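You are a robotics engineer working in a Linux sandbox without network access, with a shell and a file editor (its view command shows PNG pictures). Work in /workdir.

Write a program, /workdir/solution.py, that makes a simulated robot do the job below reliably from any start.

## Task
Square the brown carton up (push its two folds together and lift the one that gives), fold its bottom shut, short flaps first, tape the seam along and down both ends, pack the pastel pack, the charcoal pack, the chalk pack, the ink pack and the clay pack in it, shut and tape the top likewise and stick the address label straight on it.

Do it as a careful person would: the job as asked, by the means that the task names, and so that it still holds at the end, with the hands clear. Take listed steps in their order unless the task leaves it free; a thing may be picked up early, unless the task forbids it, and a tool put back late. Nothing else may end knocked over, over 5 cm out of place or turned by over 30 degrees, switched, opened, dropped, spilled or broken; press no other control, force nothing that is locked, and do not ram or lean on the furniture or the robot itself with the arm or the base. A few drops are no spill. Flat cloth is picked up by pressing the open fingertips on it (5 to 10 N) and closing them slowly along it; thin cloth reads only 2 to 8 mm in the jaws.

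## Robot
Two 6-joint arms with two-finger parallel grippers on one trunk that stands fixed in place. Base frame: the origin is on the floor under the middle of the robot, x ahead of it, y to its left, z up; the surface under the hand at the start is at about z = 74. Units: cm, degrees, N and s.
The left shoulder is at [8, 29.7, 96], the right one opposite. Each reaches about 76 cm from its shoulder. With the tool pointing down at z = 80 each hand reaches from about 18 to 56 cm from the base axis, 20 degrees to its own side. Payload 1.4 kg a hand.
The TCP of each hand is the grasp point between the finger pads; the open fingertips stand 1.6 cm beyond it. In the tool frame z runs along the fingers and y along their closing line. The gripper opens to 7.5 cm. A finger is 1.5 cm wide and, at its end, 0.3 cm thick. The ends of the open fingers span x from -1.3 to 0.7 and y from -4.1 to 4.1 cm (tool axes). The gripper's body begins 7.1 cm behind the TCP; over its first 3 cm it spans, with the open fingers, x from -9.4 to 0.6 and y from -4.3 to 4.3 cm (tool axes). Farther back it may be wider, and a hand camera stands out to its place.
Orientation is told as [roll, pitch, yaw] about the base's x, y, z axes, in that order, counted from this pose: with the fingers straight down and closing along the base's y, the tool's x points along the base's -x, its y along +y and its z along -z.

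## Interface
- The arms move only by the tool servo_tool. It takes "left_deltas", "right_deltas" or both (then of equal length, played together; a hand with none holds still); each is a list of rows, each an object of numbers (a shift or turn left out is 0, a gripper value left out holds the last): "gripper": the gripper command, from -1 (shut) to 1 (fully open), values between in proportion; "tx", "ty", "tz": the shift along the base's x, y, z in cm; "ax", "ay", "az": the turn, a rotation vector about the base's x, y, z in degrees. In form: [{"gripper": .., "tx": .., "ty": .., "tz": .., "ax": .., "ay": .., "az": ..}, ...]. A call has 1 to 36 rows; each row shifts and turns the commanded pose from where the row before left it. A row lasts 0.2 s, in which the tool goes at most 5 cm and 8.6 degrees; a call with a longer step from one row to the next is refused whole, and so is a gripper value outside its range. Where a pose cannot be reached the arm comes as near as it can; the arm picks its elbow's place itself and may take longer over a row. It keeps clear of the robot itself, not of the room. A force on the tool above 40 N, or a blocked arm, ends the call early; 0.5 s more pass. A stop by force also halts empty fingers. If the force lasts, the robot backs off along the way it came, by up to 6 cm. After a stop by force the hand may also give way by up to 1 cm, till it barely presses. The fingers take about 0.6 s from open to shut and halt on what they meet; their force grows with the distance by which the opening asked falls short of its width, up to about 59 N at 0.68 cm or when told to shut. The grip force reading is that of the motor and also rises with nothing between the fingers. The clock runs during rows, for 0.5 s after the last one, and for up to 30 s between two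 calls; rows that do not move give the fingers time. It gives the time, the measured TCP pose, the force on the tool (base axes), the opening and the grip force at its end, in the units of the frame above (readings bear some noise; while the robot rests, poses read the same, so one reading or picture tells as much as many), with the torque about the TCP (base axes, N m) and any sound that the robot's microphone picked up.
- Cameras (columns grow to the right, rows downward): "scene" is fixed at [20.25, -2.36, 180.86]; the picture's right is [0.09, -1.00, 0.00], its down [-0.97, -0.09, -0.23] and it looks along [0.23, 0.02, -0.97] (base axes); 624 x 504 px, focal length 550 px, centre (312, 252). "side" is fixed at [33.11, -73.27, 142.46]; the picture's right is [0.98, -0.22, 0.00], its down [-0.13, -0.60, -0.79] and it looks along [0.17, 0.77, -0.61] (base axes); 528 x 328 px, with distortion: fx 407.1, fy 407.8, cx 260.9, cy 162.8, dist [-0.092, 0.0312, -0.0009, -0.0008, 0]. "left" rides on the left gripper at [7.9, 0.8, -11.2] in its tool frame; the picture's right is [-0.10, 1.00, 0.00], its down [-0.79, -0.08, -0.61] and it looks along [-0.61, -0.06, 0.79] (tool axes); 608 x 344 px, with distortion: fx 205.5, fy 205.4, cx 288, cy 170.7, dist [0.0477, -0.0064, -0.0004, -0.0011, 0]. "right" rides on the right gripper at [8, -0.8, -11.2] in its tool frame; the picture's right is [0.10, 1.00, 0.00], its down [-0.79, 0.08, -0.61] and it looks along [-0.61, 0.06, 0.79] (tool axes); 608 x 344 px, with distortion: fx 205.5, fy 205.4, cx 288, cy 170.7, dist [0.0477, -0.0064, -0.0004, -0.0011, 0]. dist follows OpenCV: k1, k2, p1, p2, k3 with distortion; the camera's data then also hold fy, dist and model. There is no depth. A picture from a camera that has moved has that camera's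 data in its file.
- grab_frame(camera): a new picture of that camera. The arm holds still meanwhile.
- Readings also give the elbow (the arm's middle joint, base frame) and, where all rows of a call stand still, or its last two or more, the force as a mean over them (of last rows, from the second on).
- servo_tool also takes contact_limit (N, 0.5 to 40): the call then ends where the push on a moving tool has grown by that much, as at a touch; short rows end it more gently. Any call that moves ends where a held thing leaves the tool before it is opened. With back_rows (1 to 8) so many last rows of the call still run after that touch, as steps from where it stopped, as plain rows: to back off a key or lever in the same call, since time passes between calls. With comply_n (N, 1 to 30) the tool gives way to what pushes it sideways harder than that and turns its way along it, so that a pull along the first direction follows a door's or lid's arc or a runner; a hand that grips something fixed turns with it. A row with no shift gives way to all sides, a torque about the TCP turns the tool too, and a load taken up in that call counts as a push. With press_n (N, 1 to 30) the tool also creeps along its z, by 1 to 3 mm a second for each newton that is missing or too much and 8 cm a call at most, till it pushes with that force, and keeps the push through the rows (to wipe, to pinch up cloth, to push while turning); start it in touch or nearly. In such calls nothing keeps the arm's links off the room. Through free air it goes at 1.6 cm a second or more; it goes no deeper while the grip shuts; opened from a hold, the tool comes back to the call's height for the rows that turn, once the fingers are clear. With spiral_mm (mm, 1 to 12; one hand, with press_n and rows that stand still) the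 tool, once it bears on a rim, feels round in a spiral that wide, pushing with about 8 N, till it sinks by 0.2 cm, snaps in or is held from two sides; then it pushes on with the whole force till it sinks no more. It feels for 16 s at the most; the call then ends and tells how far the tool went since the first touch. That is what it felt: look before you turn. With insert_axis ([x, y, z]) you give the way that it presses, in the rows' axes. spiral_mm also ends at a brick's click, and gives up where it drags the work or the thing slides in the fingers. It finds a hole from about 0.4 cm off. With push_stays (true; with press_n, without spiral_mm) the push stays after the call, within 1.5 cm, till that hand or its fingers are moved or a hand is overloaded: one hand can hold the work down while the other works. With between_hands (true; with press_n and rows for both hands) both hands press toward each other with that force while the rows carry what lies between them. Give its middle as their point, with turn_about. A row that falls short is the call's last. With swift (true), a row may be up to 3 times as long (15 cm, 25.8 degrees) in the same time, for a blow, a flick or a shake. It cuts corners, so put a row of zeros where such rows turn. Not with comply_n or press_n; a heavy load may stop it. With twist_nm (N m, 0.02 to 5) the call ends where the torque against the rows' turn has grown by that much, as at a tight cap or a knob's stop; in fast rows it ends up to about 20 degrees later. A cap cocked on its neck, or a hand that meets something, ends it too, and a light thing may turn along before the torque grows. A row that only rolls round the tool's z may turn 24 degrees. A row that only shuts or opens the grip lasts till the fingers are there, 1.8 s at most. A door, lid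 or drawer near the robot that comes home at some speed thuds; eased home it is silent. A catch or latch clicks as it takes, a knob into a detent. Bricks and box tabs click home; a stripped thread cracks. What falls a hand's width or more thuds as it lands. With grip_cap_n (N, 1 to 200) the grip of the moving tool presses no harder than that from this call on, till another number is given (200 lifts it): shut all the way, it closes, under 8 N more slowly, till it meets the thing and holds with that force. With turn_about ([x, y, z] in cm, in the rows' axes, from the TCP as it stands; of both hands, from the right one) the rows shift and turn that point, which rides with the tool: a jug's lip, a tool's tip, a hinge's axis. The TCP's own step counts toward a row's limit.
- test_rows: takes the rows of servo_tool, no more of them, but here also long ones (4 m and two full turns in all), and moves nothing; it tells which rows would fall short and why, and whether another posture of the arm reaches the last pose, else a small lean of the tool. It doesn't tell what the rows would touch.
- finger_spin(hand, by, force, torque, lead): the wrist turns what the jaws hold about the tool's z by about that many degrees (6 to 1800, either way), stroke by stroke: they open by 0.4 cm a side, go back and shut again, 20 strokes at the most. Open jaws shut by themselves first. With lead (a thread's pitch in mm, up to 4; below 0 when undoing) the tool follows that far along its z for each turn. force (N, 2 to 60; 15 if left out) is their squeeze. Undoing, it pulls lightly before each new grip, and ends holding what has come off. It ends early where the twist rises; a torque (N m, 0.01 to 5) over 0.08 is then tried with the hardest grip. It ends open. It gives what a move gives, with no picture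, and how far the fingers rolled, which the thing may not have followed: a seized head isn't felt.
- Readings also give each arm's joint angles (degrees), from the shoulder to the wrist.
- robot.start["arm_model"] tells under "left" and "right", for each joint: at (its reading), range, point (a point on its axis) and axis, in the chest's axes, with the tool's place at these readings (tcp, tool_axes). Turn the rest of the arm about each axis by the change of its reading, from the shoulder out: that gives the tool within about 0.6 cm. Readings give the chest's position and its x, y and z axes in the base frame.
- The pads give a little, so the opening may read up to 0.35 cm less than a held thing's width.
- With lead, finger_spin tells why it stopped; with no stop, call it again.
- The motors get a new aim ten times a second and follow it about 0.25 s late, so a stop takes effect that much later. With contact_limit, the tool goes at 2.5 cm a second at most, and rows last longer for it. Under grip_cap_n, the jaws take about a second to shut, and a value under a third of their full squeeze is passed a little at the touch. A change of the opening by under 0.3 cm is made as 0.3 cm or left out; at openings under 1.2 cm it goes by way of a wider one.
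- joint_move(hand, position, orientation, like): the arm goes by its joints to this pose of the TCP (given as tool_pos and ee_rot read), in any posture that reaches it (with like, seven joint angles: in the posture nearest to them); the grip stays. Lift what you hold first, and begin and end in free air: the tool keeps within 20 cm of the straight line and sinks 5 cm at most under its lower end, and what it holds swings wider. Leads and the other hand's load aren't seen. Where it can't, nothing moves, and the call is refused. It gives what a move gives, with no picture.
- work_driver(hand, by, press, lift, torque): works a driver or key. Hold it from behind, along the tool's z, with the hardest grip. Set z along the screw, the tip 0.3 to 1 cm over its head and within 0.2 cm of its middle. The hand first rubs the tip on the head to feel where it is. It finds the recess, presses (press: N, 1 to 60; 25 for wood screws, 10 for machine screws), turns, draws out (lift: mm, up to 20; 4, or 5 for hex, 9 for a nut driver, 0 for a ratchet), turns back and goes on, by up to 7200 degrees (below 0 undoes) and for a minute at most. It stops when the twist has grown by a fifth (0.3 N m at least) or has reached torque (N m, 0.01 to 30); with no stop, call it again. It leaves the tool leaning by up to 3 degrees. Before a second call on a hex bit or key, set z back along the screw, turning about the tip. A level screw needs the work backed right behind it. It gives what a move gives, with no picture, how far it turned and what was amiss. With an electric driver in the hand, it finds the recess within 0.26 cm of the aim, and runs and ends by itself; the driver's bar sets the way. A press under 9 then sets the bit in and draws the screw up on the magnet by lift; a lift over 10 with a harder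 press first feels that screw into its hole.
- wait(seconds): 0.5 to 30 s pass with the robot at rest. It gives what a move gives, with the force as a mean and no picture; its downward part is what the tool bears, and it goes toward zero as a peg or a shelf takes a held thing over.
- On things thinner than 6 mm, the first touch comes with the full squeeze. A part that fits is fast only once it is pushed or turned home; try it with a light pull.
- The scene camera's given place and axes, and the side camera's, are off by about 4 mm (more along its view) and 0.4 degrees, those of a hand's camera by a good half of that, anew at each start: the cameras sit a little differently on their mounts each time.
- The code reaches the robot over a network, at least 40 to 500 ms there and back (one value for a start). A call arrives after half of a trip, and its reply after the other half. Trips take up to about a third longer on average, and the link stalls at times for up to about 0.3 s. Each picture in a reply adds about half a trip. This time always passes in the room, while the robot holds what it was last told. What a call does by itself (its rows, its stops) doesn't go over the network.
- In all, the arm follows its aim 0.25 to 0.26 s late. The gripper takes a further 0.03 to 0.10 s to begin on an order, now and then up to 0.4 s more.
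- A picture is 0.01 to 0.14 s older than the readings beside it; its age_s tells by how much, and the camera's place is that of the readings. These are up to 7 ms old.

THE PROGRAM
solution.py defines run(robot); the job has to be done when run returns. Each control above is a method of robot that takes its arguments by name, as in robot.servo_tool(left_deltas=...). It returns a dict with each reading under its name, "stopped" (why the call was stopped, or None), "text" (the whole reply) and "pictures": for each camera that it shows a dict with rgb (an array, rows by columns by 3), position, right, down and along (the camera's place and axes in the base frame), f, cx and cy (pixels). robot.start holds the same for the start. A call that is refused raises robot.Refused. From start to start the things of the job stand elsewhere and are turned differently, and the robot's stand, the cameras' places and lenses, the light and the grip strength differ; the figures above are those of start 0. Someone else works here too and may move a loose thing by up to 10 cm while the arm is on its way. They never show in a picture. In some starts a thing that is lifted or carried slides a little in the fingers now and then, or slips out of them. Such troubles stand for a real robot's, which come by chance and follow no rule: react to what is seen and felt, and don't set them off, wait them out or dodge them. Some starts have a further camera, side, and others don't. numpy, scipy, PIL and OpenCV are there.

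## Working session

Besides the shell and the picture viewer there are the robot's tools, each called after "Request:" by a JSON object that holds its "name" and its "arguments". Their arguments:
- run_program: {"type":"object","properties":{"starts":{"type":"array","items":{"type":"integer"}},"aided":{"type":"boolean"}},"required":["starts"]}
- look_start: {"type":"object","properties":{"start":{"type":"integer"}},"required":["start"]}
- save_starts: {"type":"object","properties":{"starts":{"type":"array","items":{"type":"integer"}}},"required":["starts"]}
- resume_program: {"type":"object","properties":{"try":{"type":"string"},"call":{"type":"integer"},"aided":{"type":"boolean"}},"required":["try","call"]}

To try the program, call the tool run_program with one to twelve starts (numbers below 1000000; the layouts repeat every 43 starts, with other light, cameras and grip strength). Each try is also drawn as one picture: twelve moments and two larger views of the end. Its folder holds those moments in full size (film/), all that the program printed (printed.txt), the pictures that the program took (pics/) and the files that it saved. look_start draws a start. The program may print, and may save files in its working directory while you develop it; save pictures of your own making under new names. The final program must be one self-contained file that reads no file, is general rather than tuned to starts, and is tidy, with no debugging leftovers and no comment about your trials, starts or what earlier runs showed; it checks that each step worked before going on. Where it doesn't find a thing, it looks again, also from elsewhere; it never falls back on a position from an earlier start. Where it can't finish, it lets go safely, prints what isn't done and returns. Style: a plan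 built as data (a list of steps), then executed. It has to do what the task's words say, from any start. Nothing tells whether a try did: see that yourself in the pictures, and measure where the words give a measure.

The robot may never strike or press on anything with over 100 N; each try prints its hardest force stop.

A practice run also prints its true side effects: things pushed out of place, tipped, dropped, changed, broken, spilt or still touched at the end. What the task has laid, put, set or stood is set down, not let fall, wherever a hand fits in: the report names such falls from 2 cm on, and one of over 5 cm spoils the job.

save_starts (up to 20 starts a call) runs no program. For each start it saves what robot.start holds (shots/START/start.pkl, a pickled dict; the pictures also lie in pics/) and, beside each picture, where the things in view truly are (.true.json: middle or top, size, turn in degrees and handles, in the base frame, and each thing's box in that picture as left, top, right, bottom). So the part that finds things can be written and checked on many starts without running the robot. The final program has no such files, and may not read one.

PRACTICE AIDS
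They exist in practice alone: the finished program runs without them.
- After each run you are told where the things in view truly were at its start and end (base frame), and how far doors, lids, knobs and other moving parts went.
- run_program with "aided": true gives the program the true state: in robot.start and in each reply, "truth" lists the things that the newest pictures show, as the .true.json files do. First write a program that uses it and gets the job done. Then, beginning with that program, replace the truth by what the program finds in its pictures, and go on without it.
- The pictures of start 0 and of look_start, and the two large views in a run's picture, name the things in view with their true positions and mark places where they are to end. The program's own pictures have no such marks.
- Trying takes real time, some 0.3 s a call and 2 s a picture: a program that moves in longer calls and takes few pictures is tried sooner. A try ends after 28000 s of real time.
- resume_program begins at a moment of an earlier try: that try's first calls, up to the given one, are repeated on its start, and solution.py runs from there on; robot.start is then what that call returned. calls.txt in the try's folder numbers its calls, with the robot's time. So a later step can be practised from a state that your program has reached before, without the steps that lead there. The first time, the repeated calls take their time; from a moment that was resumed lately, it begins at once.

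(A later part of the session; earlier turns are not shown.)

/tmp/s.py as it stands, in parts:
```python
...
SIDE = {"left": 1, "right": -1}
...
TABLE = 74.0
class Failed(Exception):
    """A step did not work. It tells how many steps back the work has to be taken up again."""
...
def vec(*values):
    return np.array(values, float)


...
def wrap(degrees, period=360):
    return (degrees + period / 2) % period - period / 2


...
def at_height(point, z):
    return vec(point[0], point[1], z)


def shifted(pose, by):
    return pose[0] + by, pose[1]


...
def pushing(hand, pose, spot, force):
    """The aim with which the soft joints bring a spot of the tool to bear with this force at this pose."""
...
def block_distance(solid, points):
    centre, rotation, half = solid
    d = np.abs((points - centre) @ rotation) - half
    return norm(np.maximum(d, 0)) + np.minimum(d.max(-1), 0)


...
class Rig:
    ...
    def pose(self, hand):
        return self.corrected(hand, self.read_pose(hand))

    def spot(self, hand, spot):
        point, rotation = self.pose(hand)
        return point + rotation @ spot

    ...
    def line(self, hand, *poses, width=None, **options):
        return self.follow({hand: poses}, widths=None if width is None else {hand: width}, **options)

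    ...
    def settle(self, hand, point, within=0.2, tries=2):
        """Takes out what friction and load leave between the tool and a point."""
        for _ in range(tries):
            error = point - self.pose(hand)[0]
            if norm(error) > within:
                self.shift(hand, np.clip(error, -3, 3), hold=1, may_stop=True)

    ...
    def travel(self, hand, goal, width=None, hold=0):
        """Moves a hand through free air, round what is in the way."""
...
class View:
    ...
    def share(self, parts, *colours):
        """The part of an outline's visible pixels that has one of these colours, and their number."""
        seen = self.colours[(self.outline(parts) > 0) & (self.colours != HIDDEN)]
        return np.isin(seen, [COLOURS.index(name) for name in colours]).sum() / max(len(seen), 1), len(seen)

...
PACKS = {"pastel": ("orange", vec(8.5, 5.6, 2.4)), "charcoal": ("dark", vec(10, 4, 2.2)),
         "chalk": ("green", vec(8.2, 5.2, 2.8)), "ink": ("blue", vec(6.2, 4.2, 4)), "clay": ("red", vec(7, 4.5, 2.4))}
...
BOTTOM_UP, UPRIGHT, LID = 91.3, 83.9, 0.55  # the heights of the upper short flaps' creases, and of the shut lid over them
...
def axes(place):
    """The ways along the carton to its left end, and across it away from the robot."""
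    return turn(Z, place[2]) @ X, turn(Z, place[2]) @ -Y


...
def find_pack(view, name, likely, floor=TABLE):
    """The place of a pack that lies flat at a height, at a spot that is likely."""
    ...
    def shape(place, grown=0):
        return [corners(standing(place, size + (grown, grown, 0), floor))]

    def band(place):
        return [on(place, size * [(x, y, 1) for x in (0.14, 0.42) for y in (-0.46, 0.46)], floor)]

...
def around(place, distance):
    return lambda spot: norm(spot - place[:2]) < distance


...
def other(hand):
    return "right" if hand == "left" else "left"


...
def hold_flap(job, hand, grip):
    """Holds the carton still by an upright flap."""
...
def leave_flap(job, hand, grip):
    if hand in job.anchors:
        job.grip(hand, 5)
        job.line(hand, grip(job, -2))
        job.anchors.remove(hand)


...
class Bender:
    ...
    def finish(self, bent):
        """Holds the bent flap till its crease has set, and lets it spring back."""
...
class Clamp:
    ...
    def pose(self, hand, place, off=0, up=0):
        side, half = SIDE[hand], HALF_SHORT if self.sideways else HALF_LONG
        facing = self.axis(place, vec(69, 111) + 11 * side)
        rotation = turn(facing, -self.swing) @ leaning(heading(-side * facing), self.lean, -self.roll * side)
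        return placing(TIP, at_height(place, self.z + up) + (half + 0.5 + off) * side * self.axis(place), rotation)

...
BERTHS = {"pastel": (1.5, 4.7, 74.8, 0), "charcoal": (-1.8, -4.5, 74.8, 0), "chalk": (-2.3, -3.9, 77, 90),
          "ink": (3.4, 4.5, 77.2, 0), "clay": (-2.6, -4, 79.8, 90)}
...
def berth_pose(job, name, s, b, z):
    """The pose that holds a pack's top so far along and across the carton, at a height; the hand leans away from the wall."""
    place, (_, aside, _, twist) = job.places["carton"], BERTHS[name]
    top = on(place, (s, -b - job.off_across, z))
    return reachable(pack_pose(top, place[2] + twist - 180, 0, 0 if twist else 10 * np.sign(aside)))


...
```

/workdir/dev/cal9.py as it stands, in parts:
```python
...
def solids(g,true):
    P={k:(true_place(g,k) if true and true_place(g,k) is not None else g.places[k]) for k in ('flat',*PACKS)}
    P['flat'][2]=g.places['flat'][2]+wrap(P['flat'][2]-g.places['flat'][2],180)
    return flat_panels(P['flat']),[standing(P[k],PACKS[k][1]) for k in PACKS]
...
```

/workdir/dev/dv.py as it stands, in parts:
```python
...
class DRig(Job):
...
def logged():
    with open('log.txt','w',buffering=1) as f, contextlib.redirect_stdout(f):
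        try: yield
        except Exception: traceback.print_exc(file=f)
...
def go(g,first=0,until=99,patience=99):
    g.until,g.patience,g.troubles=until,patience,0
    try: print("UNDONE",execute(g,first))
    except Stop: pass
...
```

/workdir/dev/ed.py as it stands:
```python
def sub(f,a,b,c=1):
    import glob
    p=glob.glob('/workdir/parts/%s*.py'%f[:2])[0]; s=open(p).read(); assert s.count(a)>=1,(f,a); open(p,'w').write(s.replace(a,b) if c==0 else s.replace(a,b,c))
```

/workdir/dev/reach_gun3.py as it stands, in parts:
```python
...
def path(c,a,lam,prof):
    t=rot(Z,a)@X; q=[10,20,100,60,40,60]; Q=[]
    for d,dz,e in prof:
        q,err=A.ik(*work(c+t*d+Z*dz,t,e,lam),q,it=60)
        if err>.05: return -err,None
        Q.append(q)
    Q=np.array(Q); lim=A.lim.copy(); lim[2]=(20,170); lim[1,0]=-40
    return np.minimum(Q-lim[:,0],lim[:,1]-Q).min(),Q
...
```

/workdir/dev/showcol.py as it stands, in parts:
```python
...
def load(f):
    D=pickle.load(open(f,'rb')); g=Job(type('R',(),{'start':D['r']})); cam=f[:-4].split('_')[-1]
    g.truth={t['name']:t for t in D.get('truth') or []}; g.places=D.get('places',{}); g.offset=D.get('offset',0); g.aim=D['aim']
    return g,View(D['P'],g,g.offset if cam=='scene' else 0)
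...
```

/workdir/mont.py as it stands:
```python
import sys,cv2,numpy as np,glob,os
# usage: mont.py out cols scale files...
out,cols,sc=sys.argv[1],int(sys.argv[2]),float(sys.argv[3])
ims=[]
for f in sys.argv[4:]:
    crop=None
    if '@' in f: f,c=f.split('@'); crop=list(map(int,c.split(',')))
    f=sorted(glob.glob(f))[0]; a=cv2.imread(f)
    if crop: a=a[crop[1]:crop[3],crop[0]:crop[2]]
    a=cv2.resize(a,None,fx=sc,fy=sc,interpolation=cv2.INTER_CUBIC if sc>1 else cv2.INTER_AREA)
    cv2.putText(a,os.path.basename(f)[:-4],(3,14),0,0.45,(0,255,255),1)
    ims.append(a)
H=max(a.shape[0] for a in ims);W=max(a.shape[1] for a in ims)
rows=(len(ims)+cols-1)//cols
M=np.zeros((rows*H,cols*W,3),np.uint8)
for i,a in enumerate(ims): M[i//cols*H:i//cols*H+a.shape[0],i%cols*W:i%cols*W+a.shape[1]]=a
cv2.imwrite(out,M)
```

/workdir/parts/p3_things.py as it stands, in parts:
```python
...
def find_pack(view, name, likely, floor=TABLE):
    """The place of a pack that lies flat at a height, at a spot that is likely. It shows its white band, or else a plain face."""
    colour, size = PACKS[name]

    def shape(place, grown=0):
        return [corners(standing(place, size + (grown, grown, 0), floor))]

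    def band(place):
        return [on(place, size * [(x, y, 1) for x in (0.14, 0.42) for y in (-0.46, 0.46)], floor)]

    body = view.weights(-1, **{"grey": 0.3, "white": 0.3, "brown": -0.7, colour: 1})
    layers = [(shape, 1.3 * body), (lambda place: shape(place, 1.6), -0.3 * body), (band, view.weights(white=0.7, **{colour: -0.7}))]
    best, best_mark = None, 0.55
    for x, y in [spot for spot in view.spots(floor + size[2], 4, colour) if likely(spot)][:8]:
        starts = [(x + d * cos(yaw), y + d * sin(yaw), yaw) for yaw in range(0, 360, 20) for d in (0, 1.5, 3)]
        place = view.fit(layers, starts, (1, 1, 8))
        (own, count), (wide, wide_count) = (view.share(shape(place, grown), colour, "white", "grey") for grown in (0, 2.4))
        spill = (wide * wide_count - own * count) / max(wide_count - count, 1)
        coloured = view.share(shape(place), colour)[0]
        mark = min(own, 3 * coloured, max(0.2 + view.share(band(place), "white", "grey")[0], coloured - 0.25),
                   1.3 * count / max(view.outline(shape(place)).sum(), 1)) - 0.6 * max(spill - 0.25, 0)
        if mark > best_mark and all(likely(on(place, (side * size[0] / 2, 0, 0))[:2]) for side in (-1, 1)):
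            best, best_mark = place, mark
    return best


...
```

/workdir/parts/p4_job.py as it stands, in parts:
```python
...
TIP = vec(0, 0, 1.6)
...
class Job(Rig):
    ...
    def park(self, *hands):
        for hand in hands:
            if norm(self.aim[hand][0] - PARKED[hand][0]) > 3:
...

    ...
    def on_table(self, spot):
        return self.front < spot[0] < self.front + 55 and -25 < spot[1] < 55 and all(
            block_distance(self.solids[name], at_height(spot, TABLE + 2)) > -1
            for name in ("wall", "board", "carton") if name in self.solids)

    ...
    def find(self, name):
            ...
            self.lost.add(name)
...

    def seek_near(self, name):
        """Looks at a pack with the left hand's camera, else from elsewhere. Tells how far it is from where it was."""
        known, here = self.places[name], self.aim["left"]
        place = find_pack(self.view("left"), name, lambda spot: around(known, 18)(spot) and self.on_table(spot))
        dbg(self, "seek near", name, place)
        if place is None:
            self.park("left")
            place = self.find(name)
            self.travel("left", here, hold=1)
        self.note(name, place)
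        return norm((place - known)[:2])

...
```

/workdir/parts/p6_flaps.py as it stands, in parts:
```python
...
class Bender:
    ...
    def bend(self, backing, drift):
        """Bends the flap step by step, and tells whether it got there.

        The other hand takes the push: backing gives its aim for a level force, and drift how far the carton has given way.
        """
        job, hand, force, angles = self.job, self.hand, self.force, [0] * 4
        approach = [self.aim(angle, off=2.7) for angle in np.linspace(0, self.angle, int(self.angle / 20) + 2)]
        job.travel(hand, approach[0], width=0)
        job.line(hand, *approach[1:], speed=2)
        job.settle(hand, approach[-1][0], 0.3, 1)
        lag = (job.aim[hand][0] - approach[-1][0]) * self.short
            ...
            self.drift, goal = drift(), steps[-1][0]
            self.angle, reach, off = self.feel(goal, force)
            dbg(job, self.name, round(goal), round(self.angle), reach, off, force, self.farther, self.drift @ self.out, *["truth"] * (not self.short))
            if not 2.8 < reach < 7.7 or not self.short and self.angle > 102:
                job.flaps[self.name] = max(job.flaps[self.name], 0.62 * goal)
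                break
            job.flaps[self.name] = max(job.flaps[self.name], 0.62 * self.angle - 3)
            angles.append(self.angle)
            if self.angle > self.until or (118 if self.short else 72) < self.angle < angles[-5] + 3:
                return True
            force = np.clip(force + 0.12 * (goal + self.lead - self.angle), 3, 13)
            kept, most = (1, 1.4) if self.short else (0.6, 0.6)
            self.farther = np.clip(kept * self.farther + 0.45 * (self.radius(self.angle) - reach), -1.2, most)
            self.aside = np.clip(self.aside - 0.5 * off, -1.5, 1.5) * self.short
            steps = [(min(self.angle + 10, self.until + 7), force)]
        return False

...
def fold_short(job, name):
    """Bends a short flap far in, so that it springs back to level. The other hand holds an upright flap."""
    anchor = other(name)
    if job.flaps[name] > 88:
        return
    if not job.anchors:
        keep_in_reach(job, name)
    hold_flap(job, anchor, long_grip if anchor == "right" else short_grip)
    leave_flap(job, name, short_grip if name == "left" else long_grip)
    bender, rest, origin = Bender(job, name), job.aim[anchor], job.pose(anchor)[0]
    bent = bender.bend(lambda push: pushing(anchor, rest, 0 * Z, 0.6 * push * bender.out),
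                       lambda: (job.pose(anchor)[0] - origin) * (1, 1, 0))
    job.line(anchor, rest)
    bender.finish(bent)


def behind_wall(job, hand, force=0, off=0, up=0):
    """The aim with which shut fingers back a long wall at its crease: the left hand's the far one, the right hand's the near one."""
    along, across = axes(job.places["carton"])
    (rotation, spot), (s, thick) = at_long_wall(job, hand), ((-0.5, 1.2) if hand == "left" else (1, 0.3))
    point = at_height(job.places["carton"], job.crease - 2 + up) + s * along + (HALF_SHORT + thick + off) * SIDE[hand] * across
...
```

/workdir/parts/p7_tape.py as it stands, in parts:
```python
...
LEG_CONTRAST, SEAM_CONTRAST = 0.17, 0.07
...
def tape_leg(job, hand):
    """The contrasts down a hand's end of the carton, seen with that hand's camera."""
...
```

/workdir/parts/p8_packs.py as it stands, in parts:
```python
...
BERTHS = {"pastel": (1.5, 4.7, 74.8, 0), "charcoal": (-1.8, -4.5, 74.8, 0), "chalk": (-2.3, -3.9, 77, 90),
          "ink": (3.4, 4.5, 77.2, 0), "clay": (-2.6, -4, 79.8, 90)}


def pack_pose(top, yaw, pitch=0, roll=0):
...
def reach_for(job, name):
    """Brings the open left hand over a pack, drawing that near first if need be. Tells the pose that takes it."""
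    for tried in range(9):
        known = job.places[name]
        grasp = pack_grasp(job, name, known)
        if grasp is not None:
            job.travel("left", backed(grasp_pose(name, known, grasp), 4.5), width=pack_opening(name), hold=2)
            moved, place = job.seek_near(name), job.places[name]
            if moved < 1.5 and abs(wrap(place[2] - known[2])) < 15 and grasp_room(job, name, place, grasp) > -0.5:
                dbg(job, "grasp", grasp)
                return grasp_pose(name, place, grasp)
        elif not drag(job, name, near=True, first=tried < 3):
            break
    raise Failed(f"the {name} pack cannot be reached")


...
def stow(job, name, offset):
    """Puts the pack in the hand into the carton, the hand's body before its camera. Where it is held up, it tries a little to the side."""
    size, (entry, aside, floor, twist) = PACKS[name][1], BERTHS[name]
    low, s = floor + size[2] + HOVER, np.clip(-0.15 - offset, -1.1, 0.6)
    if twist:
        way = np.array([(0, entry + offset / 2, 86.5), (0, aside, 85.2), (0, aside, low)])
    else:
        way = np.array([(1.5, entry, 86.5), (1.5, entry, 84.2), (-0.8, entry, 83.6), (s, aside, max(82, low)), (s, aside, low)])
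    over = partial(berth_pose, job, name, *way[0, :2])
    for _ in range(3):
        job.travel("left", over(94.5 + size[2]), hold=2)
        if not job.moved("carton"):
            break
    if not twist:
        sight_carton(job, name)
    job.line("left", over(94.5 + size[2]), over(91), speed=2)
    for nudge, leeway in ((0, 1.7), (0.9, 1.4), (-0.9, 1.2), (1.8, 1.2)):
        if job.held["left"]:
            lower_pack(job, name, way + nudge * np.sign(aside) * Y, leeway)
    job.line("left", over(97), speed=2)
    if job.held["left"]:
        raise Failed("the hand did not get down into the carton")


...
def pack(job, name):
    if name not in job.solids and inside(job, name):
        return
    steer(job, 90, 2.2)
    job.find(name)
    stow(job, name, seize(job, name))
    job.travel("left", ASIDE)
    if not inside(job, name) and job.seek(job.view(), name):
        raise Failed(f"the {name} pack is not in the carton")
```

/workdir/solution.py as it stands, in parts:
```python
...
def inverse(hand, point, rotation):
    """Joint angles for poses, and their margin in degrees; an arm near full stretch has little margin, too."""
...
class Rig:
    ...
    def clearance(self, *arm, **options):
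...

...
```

```bash
cd /workdir/dev; cat > e.py <<'EOF'
from ed import sub
sub('p3','''        coloured = view.share(shape(place), colour)[0]
        mark = min(own, 3 * coloured, max(0.2 + view.share(band(place), "white", "grey")[0], coloured - 0.25),
''','''        coloured, banded = view.share(shape(place), colour)[0], view.share(band(place), "white", "grey")[0]
        mark = min(own, 3 * coloured, max(0.2 + banded, 0 if colour in ("dark", "orange") else coloured - 0.25),
''')
sub('p3','''at a spot that is likely. It shows its white band, or else a plain face."""''','''at a spot that is likely.

    It is known by its white band; one that has rolled over, only if its colour is a rare one.
    """''')
sub('p4','''            block_distance(self.solids[name], at_height(spot, TABLE + 2)) > -1
            for name in ("wall", "board", "carton") if name in self.solids)''','''            block_distance(self.solids[name], at_height(spot, TABLE + 2)) > -doubt
            for name, doubt in (("wall", 3.5), ("board", 1), ("carton", 1)) if name in self.solids)''')
sub('p8','''abs(wrap(place[2] - known[2])) < 15''','''abs(place[2] - known[2]) < 15''')
sub('p4','''            self.travel("left", here, hold=1)
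''','''            self.travel("left", here, hold=1)
        place[2] = known[2] + wrap(place[2] - known[2], 180)
''')
sub('p6','''(118 if self.short else 72)''','''(95 if self.short else 72)''')
sub('p6','''        """Bends the flap step by step, and tells whether it got there.
''','''        """Bends the flap step by step as far as it goes, and tells whether the fingers stayed on it.
''')
sub('p6','''    anchor = other(name)
    if job.flaps[name] > 88:''','''    anchor, grips = other(name), {"left": short_grip, "right": long_grip}
    if job.flaps[name] > 88:''')
sub('p6','''    hold_flap(job, anchor, long_grip if anchor == "right" else short_grip)
    leave_flap(job, name, short_grip if name == "left" else long_grip)
''','''    hold_flap(job, anchor, grips[anchor])
    leave_flap(job, name, grips[name])
''')
sub('p6','''    job.line(anchor, rest)
    bender.finish(bent)
''','''    job.line(anchor, rest)
    bender.finish(bent)
    if bender.angle < 135 and job.failures < 3:
        if job.crease == UPRIGHT:
            leave_flap(job, anchor, grips[anchor])
            clear_swing(job, SIDE[name])
        raise Failed(f"the {name} flap was held up")
''')
sub('p8','''np.clip(-0.15 - offset, -1.1, 0.6)''','''np.clip(-0.05 - offset, -1.1, 0.7)''')
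sub('p8','''        raise Failed(f"the {name} pack is not in the carton")
''','''        raise Failed(f"the {name} pack is not in the carton")


def clear_swing(job, end):
    """Draws the upper pack that is most in a short flap's way from that end of the carton, with shut fingertips on its top."""
    def lies(name):
        place = find_pack(view, name, around(carton, 11), BERTHS[name][2])
        return vec(end, 0.8 * BERTHS[name][1]) if place is None else np.array(axes(carton)) @ at_height(place - carton[:3], 0)

    def on_top(by, up=0):
        return berth_pose(job, name, min(s + 0.8 * end, 1.2) - by * end, np.clip(b, -3.4, 3.2), BERTHS[name][2] + size[2] + 1.7 + up)

    job.park(*SIDE)
    carton, view = job.find("carton"), job.view()
    name = max(SWING_ROOM, key=lambda each: end * lies(each)[0] - SWING_ROOM[each])
    (s, b), size, inward = lies(name), PACKS[name][1], -end * axes(carton)[0]
    dbg(job, "in the swing", name, s, b, "pack")
    job.travel("left", on_top(0, 14), width=0, hold=1)
    job.line("left", on_top(0, 2), speed=2, hold=1)
    job.settle("left", on_top(0, 2)[0], 0.3, 1)
    job.line("left", on_top(0), pushing("left", on_top(0), TIP, -6 * Z), speed=0.6, hold=1)
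    start, way, lead = job.spot("left", TIP), np.clip(end * s + 0.2, 1, 2.5), 0
    dbg(job, "pressed", name, job.pose("left")[0] - on_top(0)[0], "pack")
    for _ in range(3):
        if (missing := way - (job.spot("left", TIP) - start) @ inward) > 0.25:
            lead += 0.8 * missing
            job.line("left", pushing("left", on_top(lead), TIP, 2 * inward - 6 * Z), speed=0.6, hold=1)
            dbg(job, "drawn", name, job.spot("left", TIP) - start, "pack")
    job.line("left", job.pose("left"), shifted(job.pose("left"), 2.5 * Z), on_top(way, 14), speed=2)
    dbg(job, "cleared", name, way, "pack")
''')
sub('p8','''"clay": (-2.6, -4, 79.8, 90)}
''','''"clay": (-2.6, -4, 79.8, 90)}
SWING_ROOM = {"ink": 1, "clay": 1.5}  # how far off the middle the upper packs may lie
''')
EOF
python3 e.py; grep -n "def seek_near" -A14 ../parts/p4_job.py; cd ..; python3 dev/build.py /tmp/s.py; python3 dev/lint.py /tmp/s.py; cat dev/seq.py
```

```text
130:    def seek_near(self, name):
131-        """Looks at a pack with the left hand's camera, else from elsewhere. Tells how far it is from where it was."""
132-        known, here = self.places[name], self.aim["left"]
133-        place = find_pack(self.view("left"), name, lambda spot: around(known, 18)(spot) and self.on_table(spot))
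134-        dbg(self, "seek near", name, place)
135-        if place is None:
136-            self.park("left")
137-            place = self.find(name)
138-            self.travel("left", here, hold=1)
139-        place[2] = known[2] + wrap(place[2] - known[2], 180)
140-        self.note(name, place)
141-        return norm((place - known)[:2])
142-
143-    def moved(self, name, by=1.5):
144-        """Looks again as the arms are, and tells whether a thing is no longer where it was."""
/tmp/s.py 2622 lines
unused def run
unused attr back 29
longest line 140 over 140: 0
"""seq.py run : left,right,scene picture triples (tape checks)"""
import sys,glob,os
P=sorted(glob.glob('/workdir/runs/%s/pics/*.png'%sys.argv[1]),key=lambda p:int(os.path.basename(p).split('_')[0]))
c=[os.path.basename(p)[:-4].split('_')[1] for p in P]
for i in range(len(P)-2):
    if c[i:i+3]==['left','right','scene'] and i>10: print(*P[i:i+3],end=' ')
```

View /workdir/runs/148_start122/film.png

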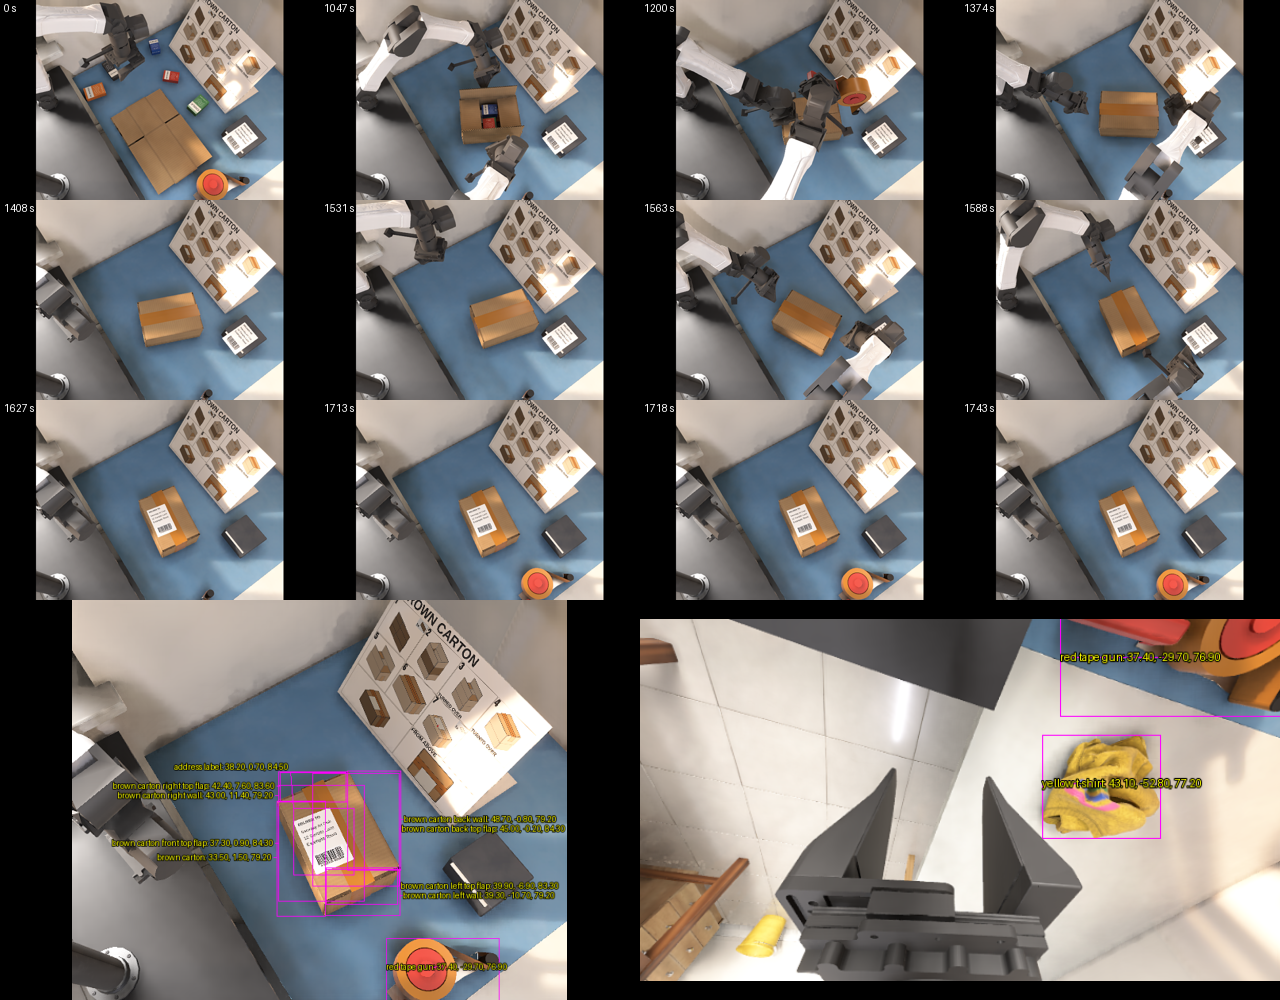

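```bash
cd /workdir; python3 mont.py v/m.png 6 0.42 $(python3 dev/seq.py 148_start122) $(python3 dev/seq.py 148_start123); python3 dev/seq.py 148_start122 | sed 's#/workdir/runs/148_start122/pics/##g'; ls runs/148_start122/pics/*.png | xargs -n1 basename | sort -n | awk -F_ '$1>330 && $1<420' | tr '\n' ' '
```

```text
362_left.png 364_right.png 365_scene.png 820_left.png 822_right.png 823_scene.png 964_left.png 966_right.png 967_scene.png 338_scene.png 341_scene.png 347_scene.png 349_scene.png 352_scene.png 358_scene.png 360_scene.png 362_left.png 364_right.png 365_scene.png 366_scene.png 369_scene.png 382_left.png 391_scene.png 394_scene.png 407_left.png 408_scene.png 409_scene.png 410_scene.png 412_left.png 419_left.png 
```

View /workdir/v/m.png

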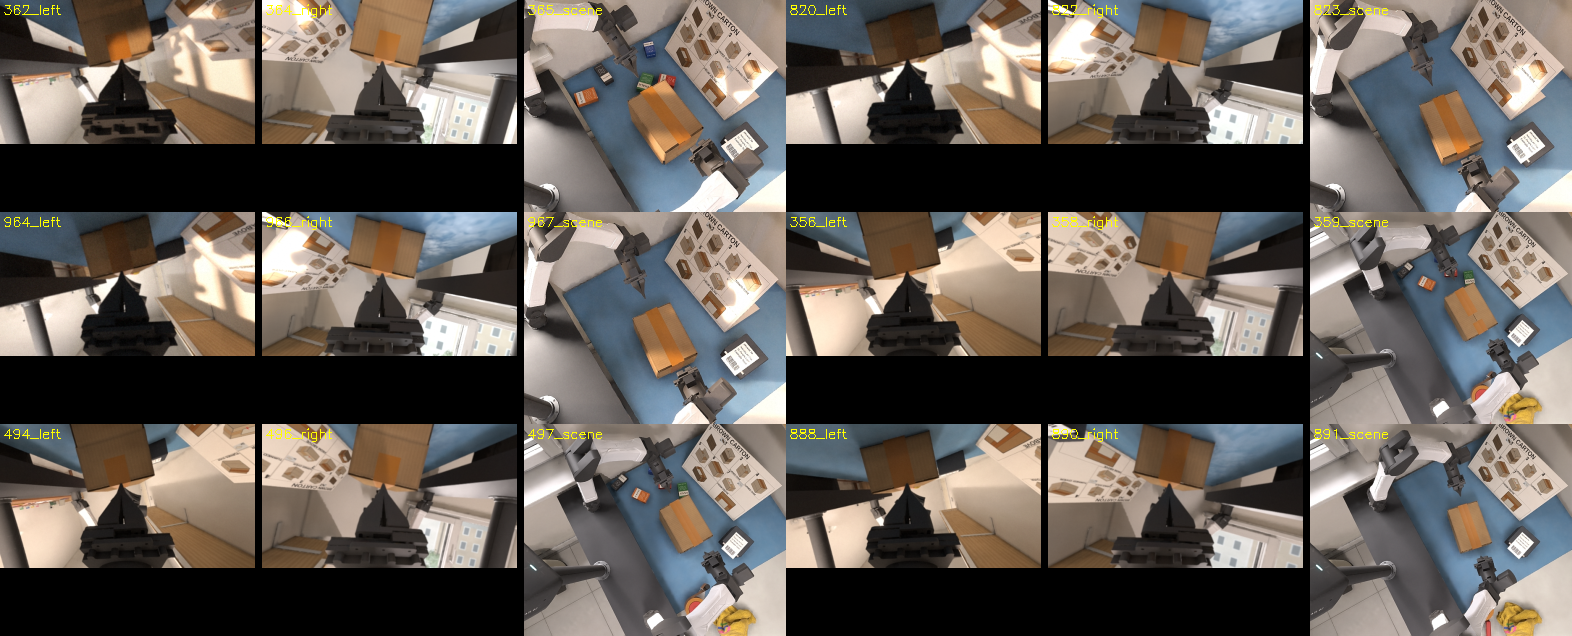

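```bash
cd /workdir; python3 - <<'EOF'
import cv2,numpy as np
def c(f,x0,y0,x1,y1,g=1):
    im=cv2.imread('runs/'+f)[y0:y1,x0:x1]; im=cv2.resize(np.clip(im*g,0,255).astype(np.uint8) if g==1 else np.clip(im.astype(float)*g,0,255).astype(np.uint8),(400,300),interpolation=cv2.INTER_CUBIC); cv2.putText(im,f[9:],(3,12),0,0.45,(0,255,255),1); return im
a='148_start122/pics/'; b='148_start123/pics/'
ims=[c(a+'820_left.png',170,0,410,180,2.2),c(a+'382_left.png',170,0,410,180,1.5),c(a+'391_scene.png',180,130,500,370),c(b+'359_scene.png',230,150,430,300),c(b+'497_scene.png',230,150,430,300),c(a+'407_left.png',170,0,410,180,1.5)]
cv2.imwrite('v/m.png',np.vstack([np.hstack(ims[:3]),np.hstack(ims[3:])]))
EOF
```

```text
(no output)
```

View /workdir/v/m.png

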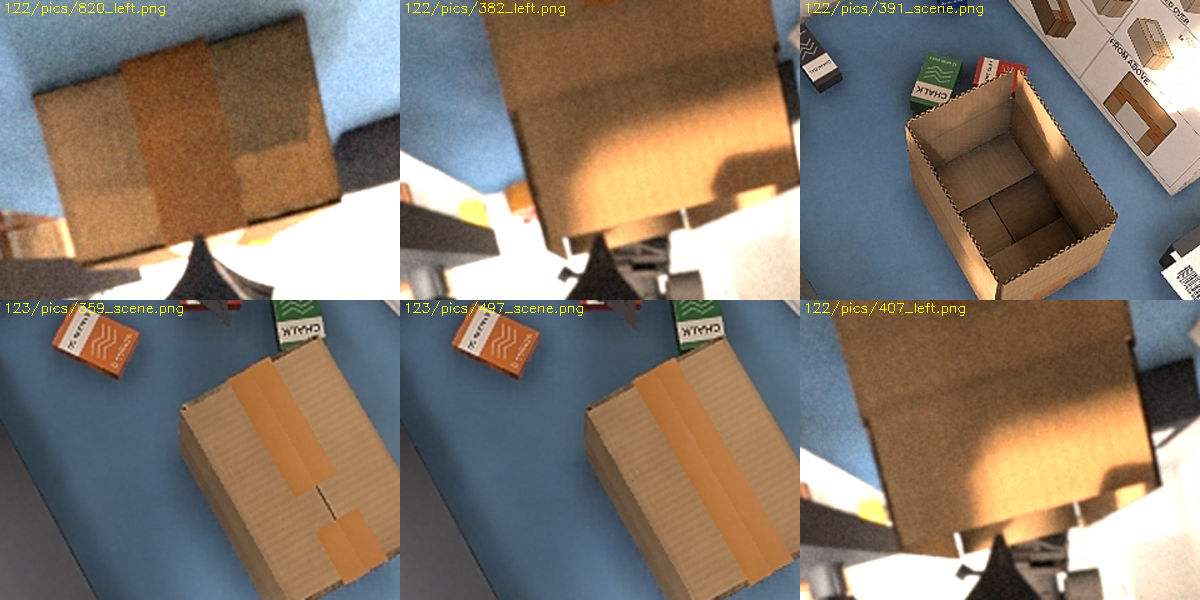

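```bash
cd /workdir; python3 - <<'EOF'
import cv2,numpy as np
np.set_printoptions(precision=2,suppress=True)
def t(f,pts):
    im=cv2.imread('runs/'+f)[...,::-1]
    for n,(x,y) in pts.items():
        x,y=int(170+x*0.6),int(y*0.6); m=np.log(np.median(im[y-4:y+5,x-6:x+7].reshape(-1,3),0)+4); print(f[-12:],n,np.array([m[0]-m[1],m[2]-m[1],m[0]-m[2],m[0]]))
t('148_start122/pics/820_left.png',{'tape low':(190,200),'L sun':(105,222),'R sun':(285,185),'tape mid':(180,150),'L sh':(95,165),'R sh':(265,125),'tape up':(170,90)})
t('148_start122/pics/382_left.png',{'sun':(260,170),'L':(150,180),'R':(360,135),'sh':(230,100),'edge':(250,130)})
EOF
grep -h -i "leg\|seam" runs/147_start10[1-4]/log.txt | cut -c1-200 | head -20
```

```text
820_left.png tape low [ 0.43 -0.53  0.97  4.26]
820_left.png L sun [ 0.32 -0.41  0.73  4.51]
820_left.png R sun [ 0.37 -0.48  0.86  4.38]
820_left.png tape mid [ 0.46 -0.54  1.    4.22]
820_left.png L sh [ 0.28 -0.37  0.65  4.34]
820_left.png R sh [ 0.23 -0.39  0.62  3.99]
820_left.png tape up [ 0.44 -0.59  1.03  4.08]
382_left.png sun [ 0.35 -0.51  0.86  5.34]
382_left.png L [ 0.3  -0.38  0.68  4.6 ]
382_left.png R [ 0.37 -0.5   0.87  5.29]
382_left.png sh [ 0.32 -0.42  0.74  4.38]
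382_left.png edge [ 0.38 -0.47  0.85  4.99]
[222 t399] seam [ 0.8  0.2 -0.3] 
[223 t400] seam [ 1.   0.3 -0.6] 
[224 t401] seam [ 0.9  0.3 -1. ] 
[225 t403] seam [ 0.9  0.3 -0.7] 
[226 t404] seam [ 0.8 -0.4 -0.6] 
[227 t405] seam [ 0.7 -0.5 -0.6] 
[645 t1117] seam [ 0.9  0.3 -0.2] 
[646 t1118] seam [ 1.   0.5 -0.7] 
[647 t1119] seam [ 1.   0.4 -0.9] 
[648 t1120] seam [ 1.1  0.5 -0.7] 
[649 t1121] seam [ 1.  -0.  -0.5] 
[650 t1122] seam [ 0.8 -0.5 -0.6] 
[225 t414] seam [ 0.9  0.1 -0.4] 
[226 t416] seam [ 0.9  0.2 -0.8] 
[227 t417] seam [ 0.8  0.2 -1. ] 
[228 t418] seam [ 0.9  0.  -0.8] 
[229 t420] seam [ 0.8 -0.3 -0.7] 
[230 t421] seam [ 0.4 -0.5 -0.7] 
[586 t1026] seam [ 0.7 -0.1 -0.1] 
[587 t1027] seam [ 0.9  0.  -0.5] 
```

```bash
cd /workdir; cat > dev/e.py <<'EOF'
from ed import sub
sub('p6','''    if tape_leg(job, "left")[:, 0].min() > LEG_CONTRAST:''','''    if all(tape_leg(job, hand)[:, 0].min() > LEG_CONTRAST for hand in SIDE):''')
sub('p7','LEG_CONTRAST, SEAM_CONTRAST = 0.17, 0.07','LEG_CONTRAST, SEAM_CONTRAST = 0.14, 0.07')
EOF
(cd dev; python3 e.py); grep -v "servo_tool$\|grab_frame$" runs/148_start120/calls.txt | head -12; sed -n 55,175p runs/148_start120/calls.txt | awk '{printf "%s:%d%s ", $1,$2,substr($4,1,1)}'; echo;  ls runs/148_start120/pics/*.png | xargs -n1 basename | sort -n | awk -F_ '$1>55 && $1<200' | tr '\n' ' '; ls runs/148_start120/film
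```

```text
74 153.3 s joint_move
76 157.7 s joint_move
130 279.9 s wait
161 338.9 s wait
182 375.7 s wait
215 432.3 s wait
234 462.0 s wait
319 608.9 s joint_move
524 961.5 s wait
545 997.4 s wait
589 1071.1 s wait
608 1101.3 s wait
55:119s 56:120s 57:122s 58:123s 59:124g 60:128s 61:132s 62:132g 63:135s 64:138s 65:139s 66:141s 67:144s 68:145s 69:146s 70:148s 71:149s 72:150s 73:152s 74:153j 75:156s 76:157j 77:161s 78:161g 79:164s 80:169s 81:169g 82:171s 83:172s 84:174s 85:176s 86:178s 87:182s 88:183g 89:190g 90:194s 91:197s 92:197g 93:200s 94:203s 95:205s 96:206s 97:209s 98:211s 99:213s 100:215s 101:217s 102:218s 103:218g 104:220s 105:222s 106:223s 107:224s 108:226s 109:228s 110:231s 111:232s 112:234s 113:235s 114:237s 115:238s 116:239s 117:240s 118:242s 119:245s 120:248s 121:249s 122:250s 123:252s 124:253s 125:254s 126:255s 127:256s 128:257s 129:259s 130:279w 131:283s 132:283g 133:289s 134:289g 135:291s 136:293s 137:299s 138:301s 139:303s 140:304s 141:304g 142:305g 143:309s 144:309g 145:312s 146:313s 147:315s 148:318s 149:319s 150:320s 151:323s 152:324s 153:327s 154:328s 155:329s 156:330s 157:331s 158:333s 159:334s 160:335s 161:338w 162:342s 163:344s 164:346s 165:347s 166:349s 167:351s 168:352s 169:354s 170:355s 171:356s 172:359s 173:361s 174:362s 175:364s 
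056_scene.png 058_right.png 073_scene.png 077_scene.png 096_scene.png 099_scene.png 107_scene.png 108_scene.png 111_scene.png 123_scene.png 156_scene.png 158_scene.png 166_scene.png 167_scene.png 169_scene.png 00_0s.png
01_604s.png
02_850s.png
03_931s.png
04_1077s.png
05_1140s.png
06_1245s.png
07_1288s.png
08_1302s.png
09_1324s.png
10_1406s.png
11_1435s.png
```

```bash
cd /workdir; R=runs/148_start120/pics; python3 mont.py v/m.png 3 0.75 $R/077_scene.png $R/096_scene.png $R/111_scene.png
```

```text
(no output)
```

View /workdir/v/m.png

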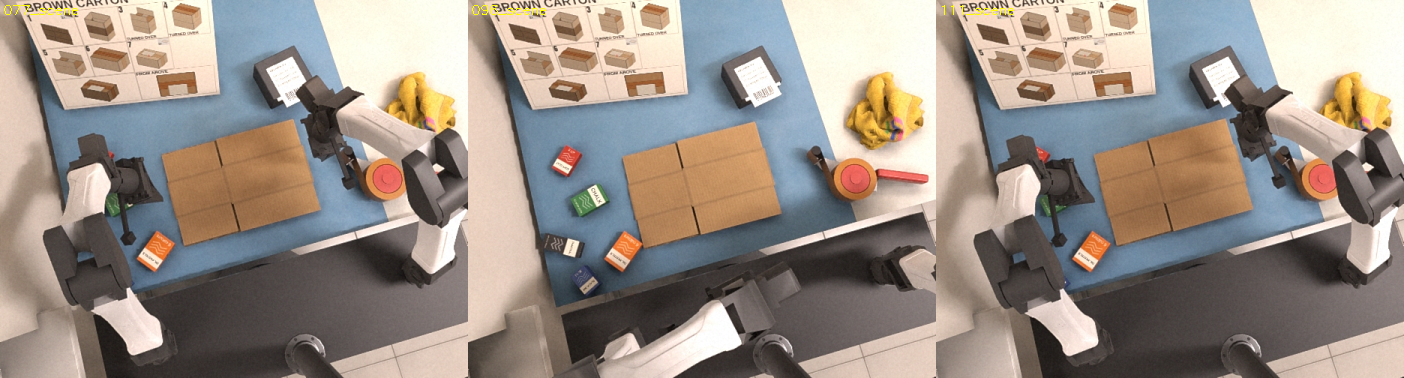

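```bash
cd /workdir; cat > dev/swing.py <<'EOF'
import sys,os; sys.path.insert(0,'/workdir/dev')
import dv
from dv import *
def run(robot):
    n=int(os.path.basename(os.getcwd()).split('start')[1])
    D={115:('ink',-1.3),102:('ink',1.5),103:('clay',-2.0),106:('clay',2.0)}.get(n)
    low=dv.lower_pack; cs=dv.clear_swing
    def lower(job,name,way,leeway):
        way=way.copy()
        if D and name==D[0]: way[-2:,0]+=D[1]
        low(job,name,way,leeway)
    def clear(job,end):
        job.peek=('pack',)
        try: cs(job,end)
        finally: job.peek=()
    dv.lower_pack=lower; dv.clear_swing=clear
    with logged():
        g=DRig(robot); go(g,0,22 if D else 19,patience=5)
EOF
cp dev/swing.py solution.py; cd dev; cat > t3.py <<'EOF'
from dv import *
import dv
g,_=pickle.load(open('/workdir/runs/147_start102/ck_20.pkl','rb'))
for name,b in (('ink',3.2),('clay',-3.4)):
  for s in (-3,0,1.2):
    for up in (0,2,14):
        P=berth_pose(g,name,s,b,BERTHS[name][2]+PACKS[name][1][2]+1.7+up); q,m=inverse('left',*P)
        print(name,s,up,(P[0]+P[1]@TIP).round(1),P[1][:,2].round(2),m.round(),g.clearance('left',q,0,other=False).round(1))
print(g.places['carton'])
EOF
python3 t3.py
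```

```text
ink -3 0 [46.9  1.3 81.2] [ 0.17 -0.   -0.98] 7.0 -7.3
ink -3 2 [46.9  1.3 83.2] [ 0.17 -0.   -0.98] 6.0 -6.2
ink -3 14 [47.   1.3 95.2] [ 0.28 -0.08 -0.96] 3.0 2.6
ink 0 0 [47.   4.3 81.2] [ 0.17 -0.   -0.98] 12.0 -7.3
ink 0 2 [47.   4.3 83.2] [ 0.17 -0.   -0.98] 11.0 -6.2
ink 0 14 [47.   4.3 95.2] [ 0.23 -0.04 -0.97] 3.0 2.7
ink 1.2 0 [47.   5.5 81.2] [ 0.17 -0.   -0.98] 14.0 -7.3
ink 1.2 2 [47.   5.5 83.2] [ 0.17 -0.   -0.98] 13.0 -6.2
ink 1.2 14 [47.   5.5 95.2] [ 0.2  -0.02 -0.98] 3.0 2.7
clay -3 0 [39.9  1.2 82.2] [ 0.  0. -1.] 9.0 -7.2
clay -3 2 [39.9  1.2 84.2] [ 0.  0. -1.] 8.0 -5.9
clay -3 14 [40.   1.1 96.2] [ 0.11 -0.09 -0.99] 3.0 2.8
clay 0 0 [40.   4.2 82.2] [ 0.  0. -1.] 13.0 -7.2
clay 0 2 [40.   4.2 84.2] [ 0.  0. -1.] 12.0 -5.9
clay 0 14 [40.   4.1 96.2] [ 0.08 -0.06 -0.99] 4.0 3.0
clay 1.2 0 [40.   5.4 82.2] [ 0.  0. -1.] 15.0 -7.2
clay 1.2 2 [40.   5.4 84.2] [ 0.  0. -1.] 14.0 -5.9
clay 1.2 14 [40.   5.3 96.2] [ 0.08 -0.06 -0.99] 5.0 3.1
[43.57  4.08 88.86 89.29]
```

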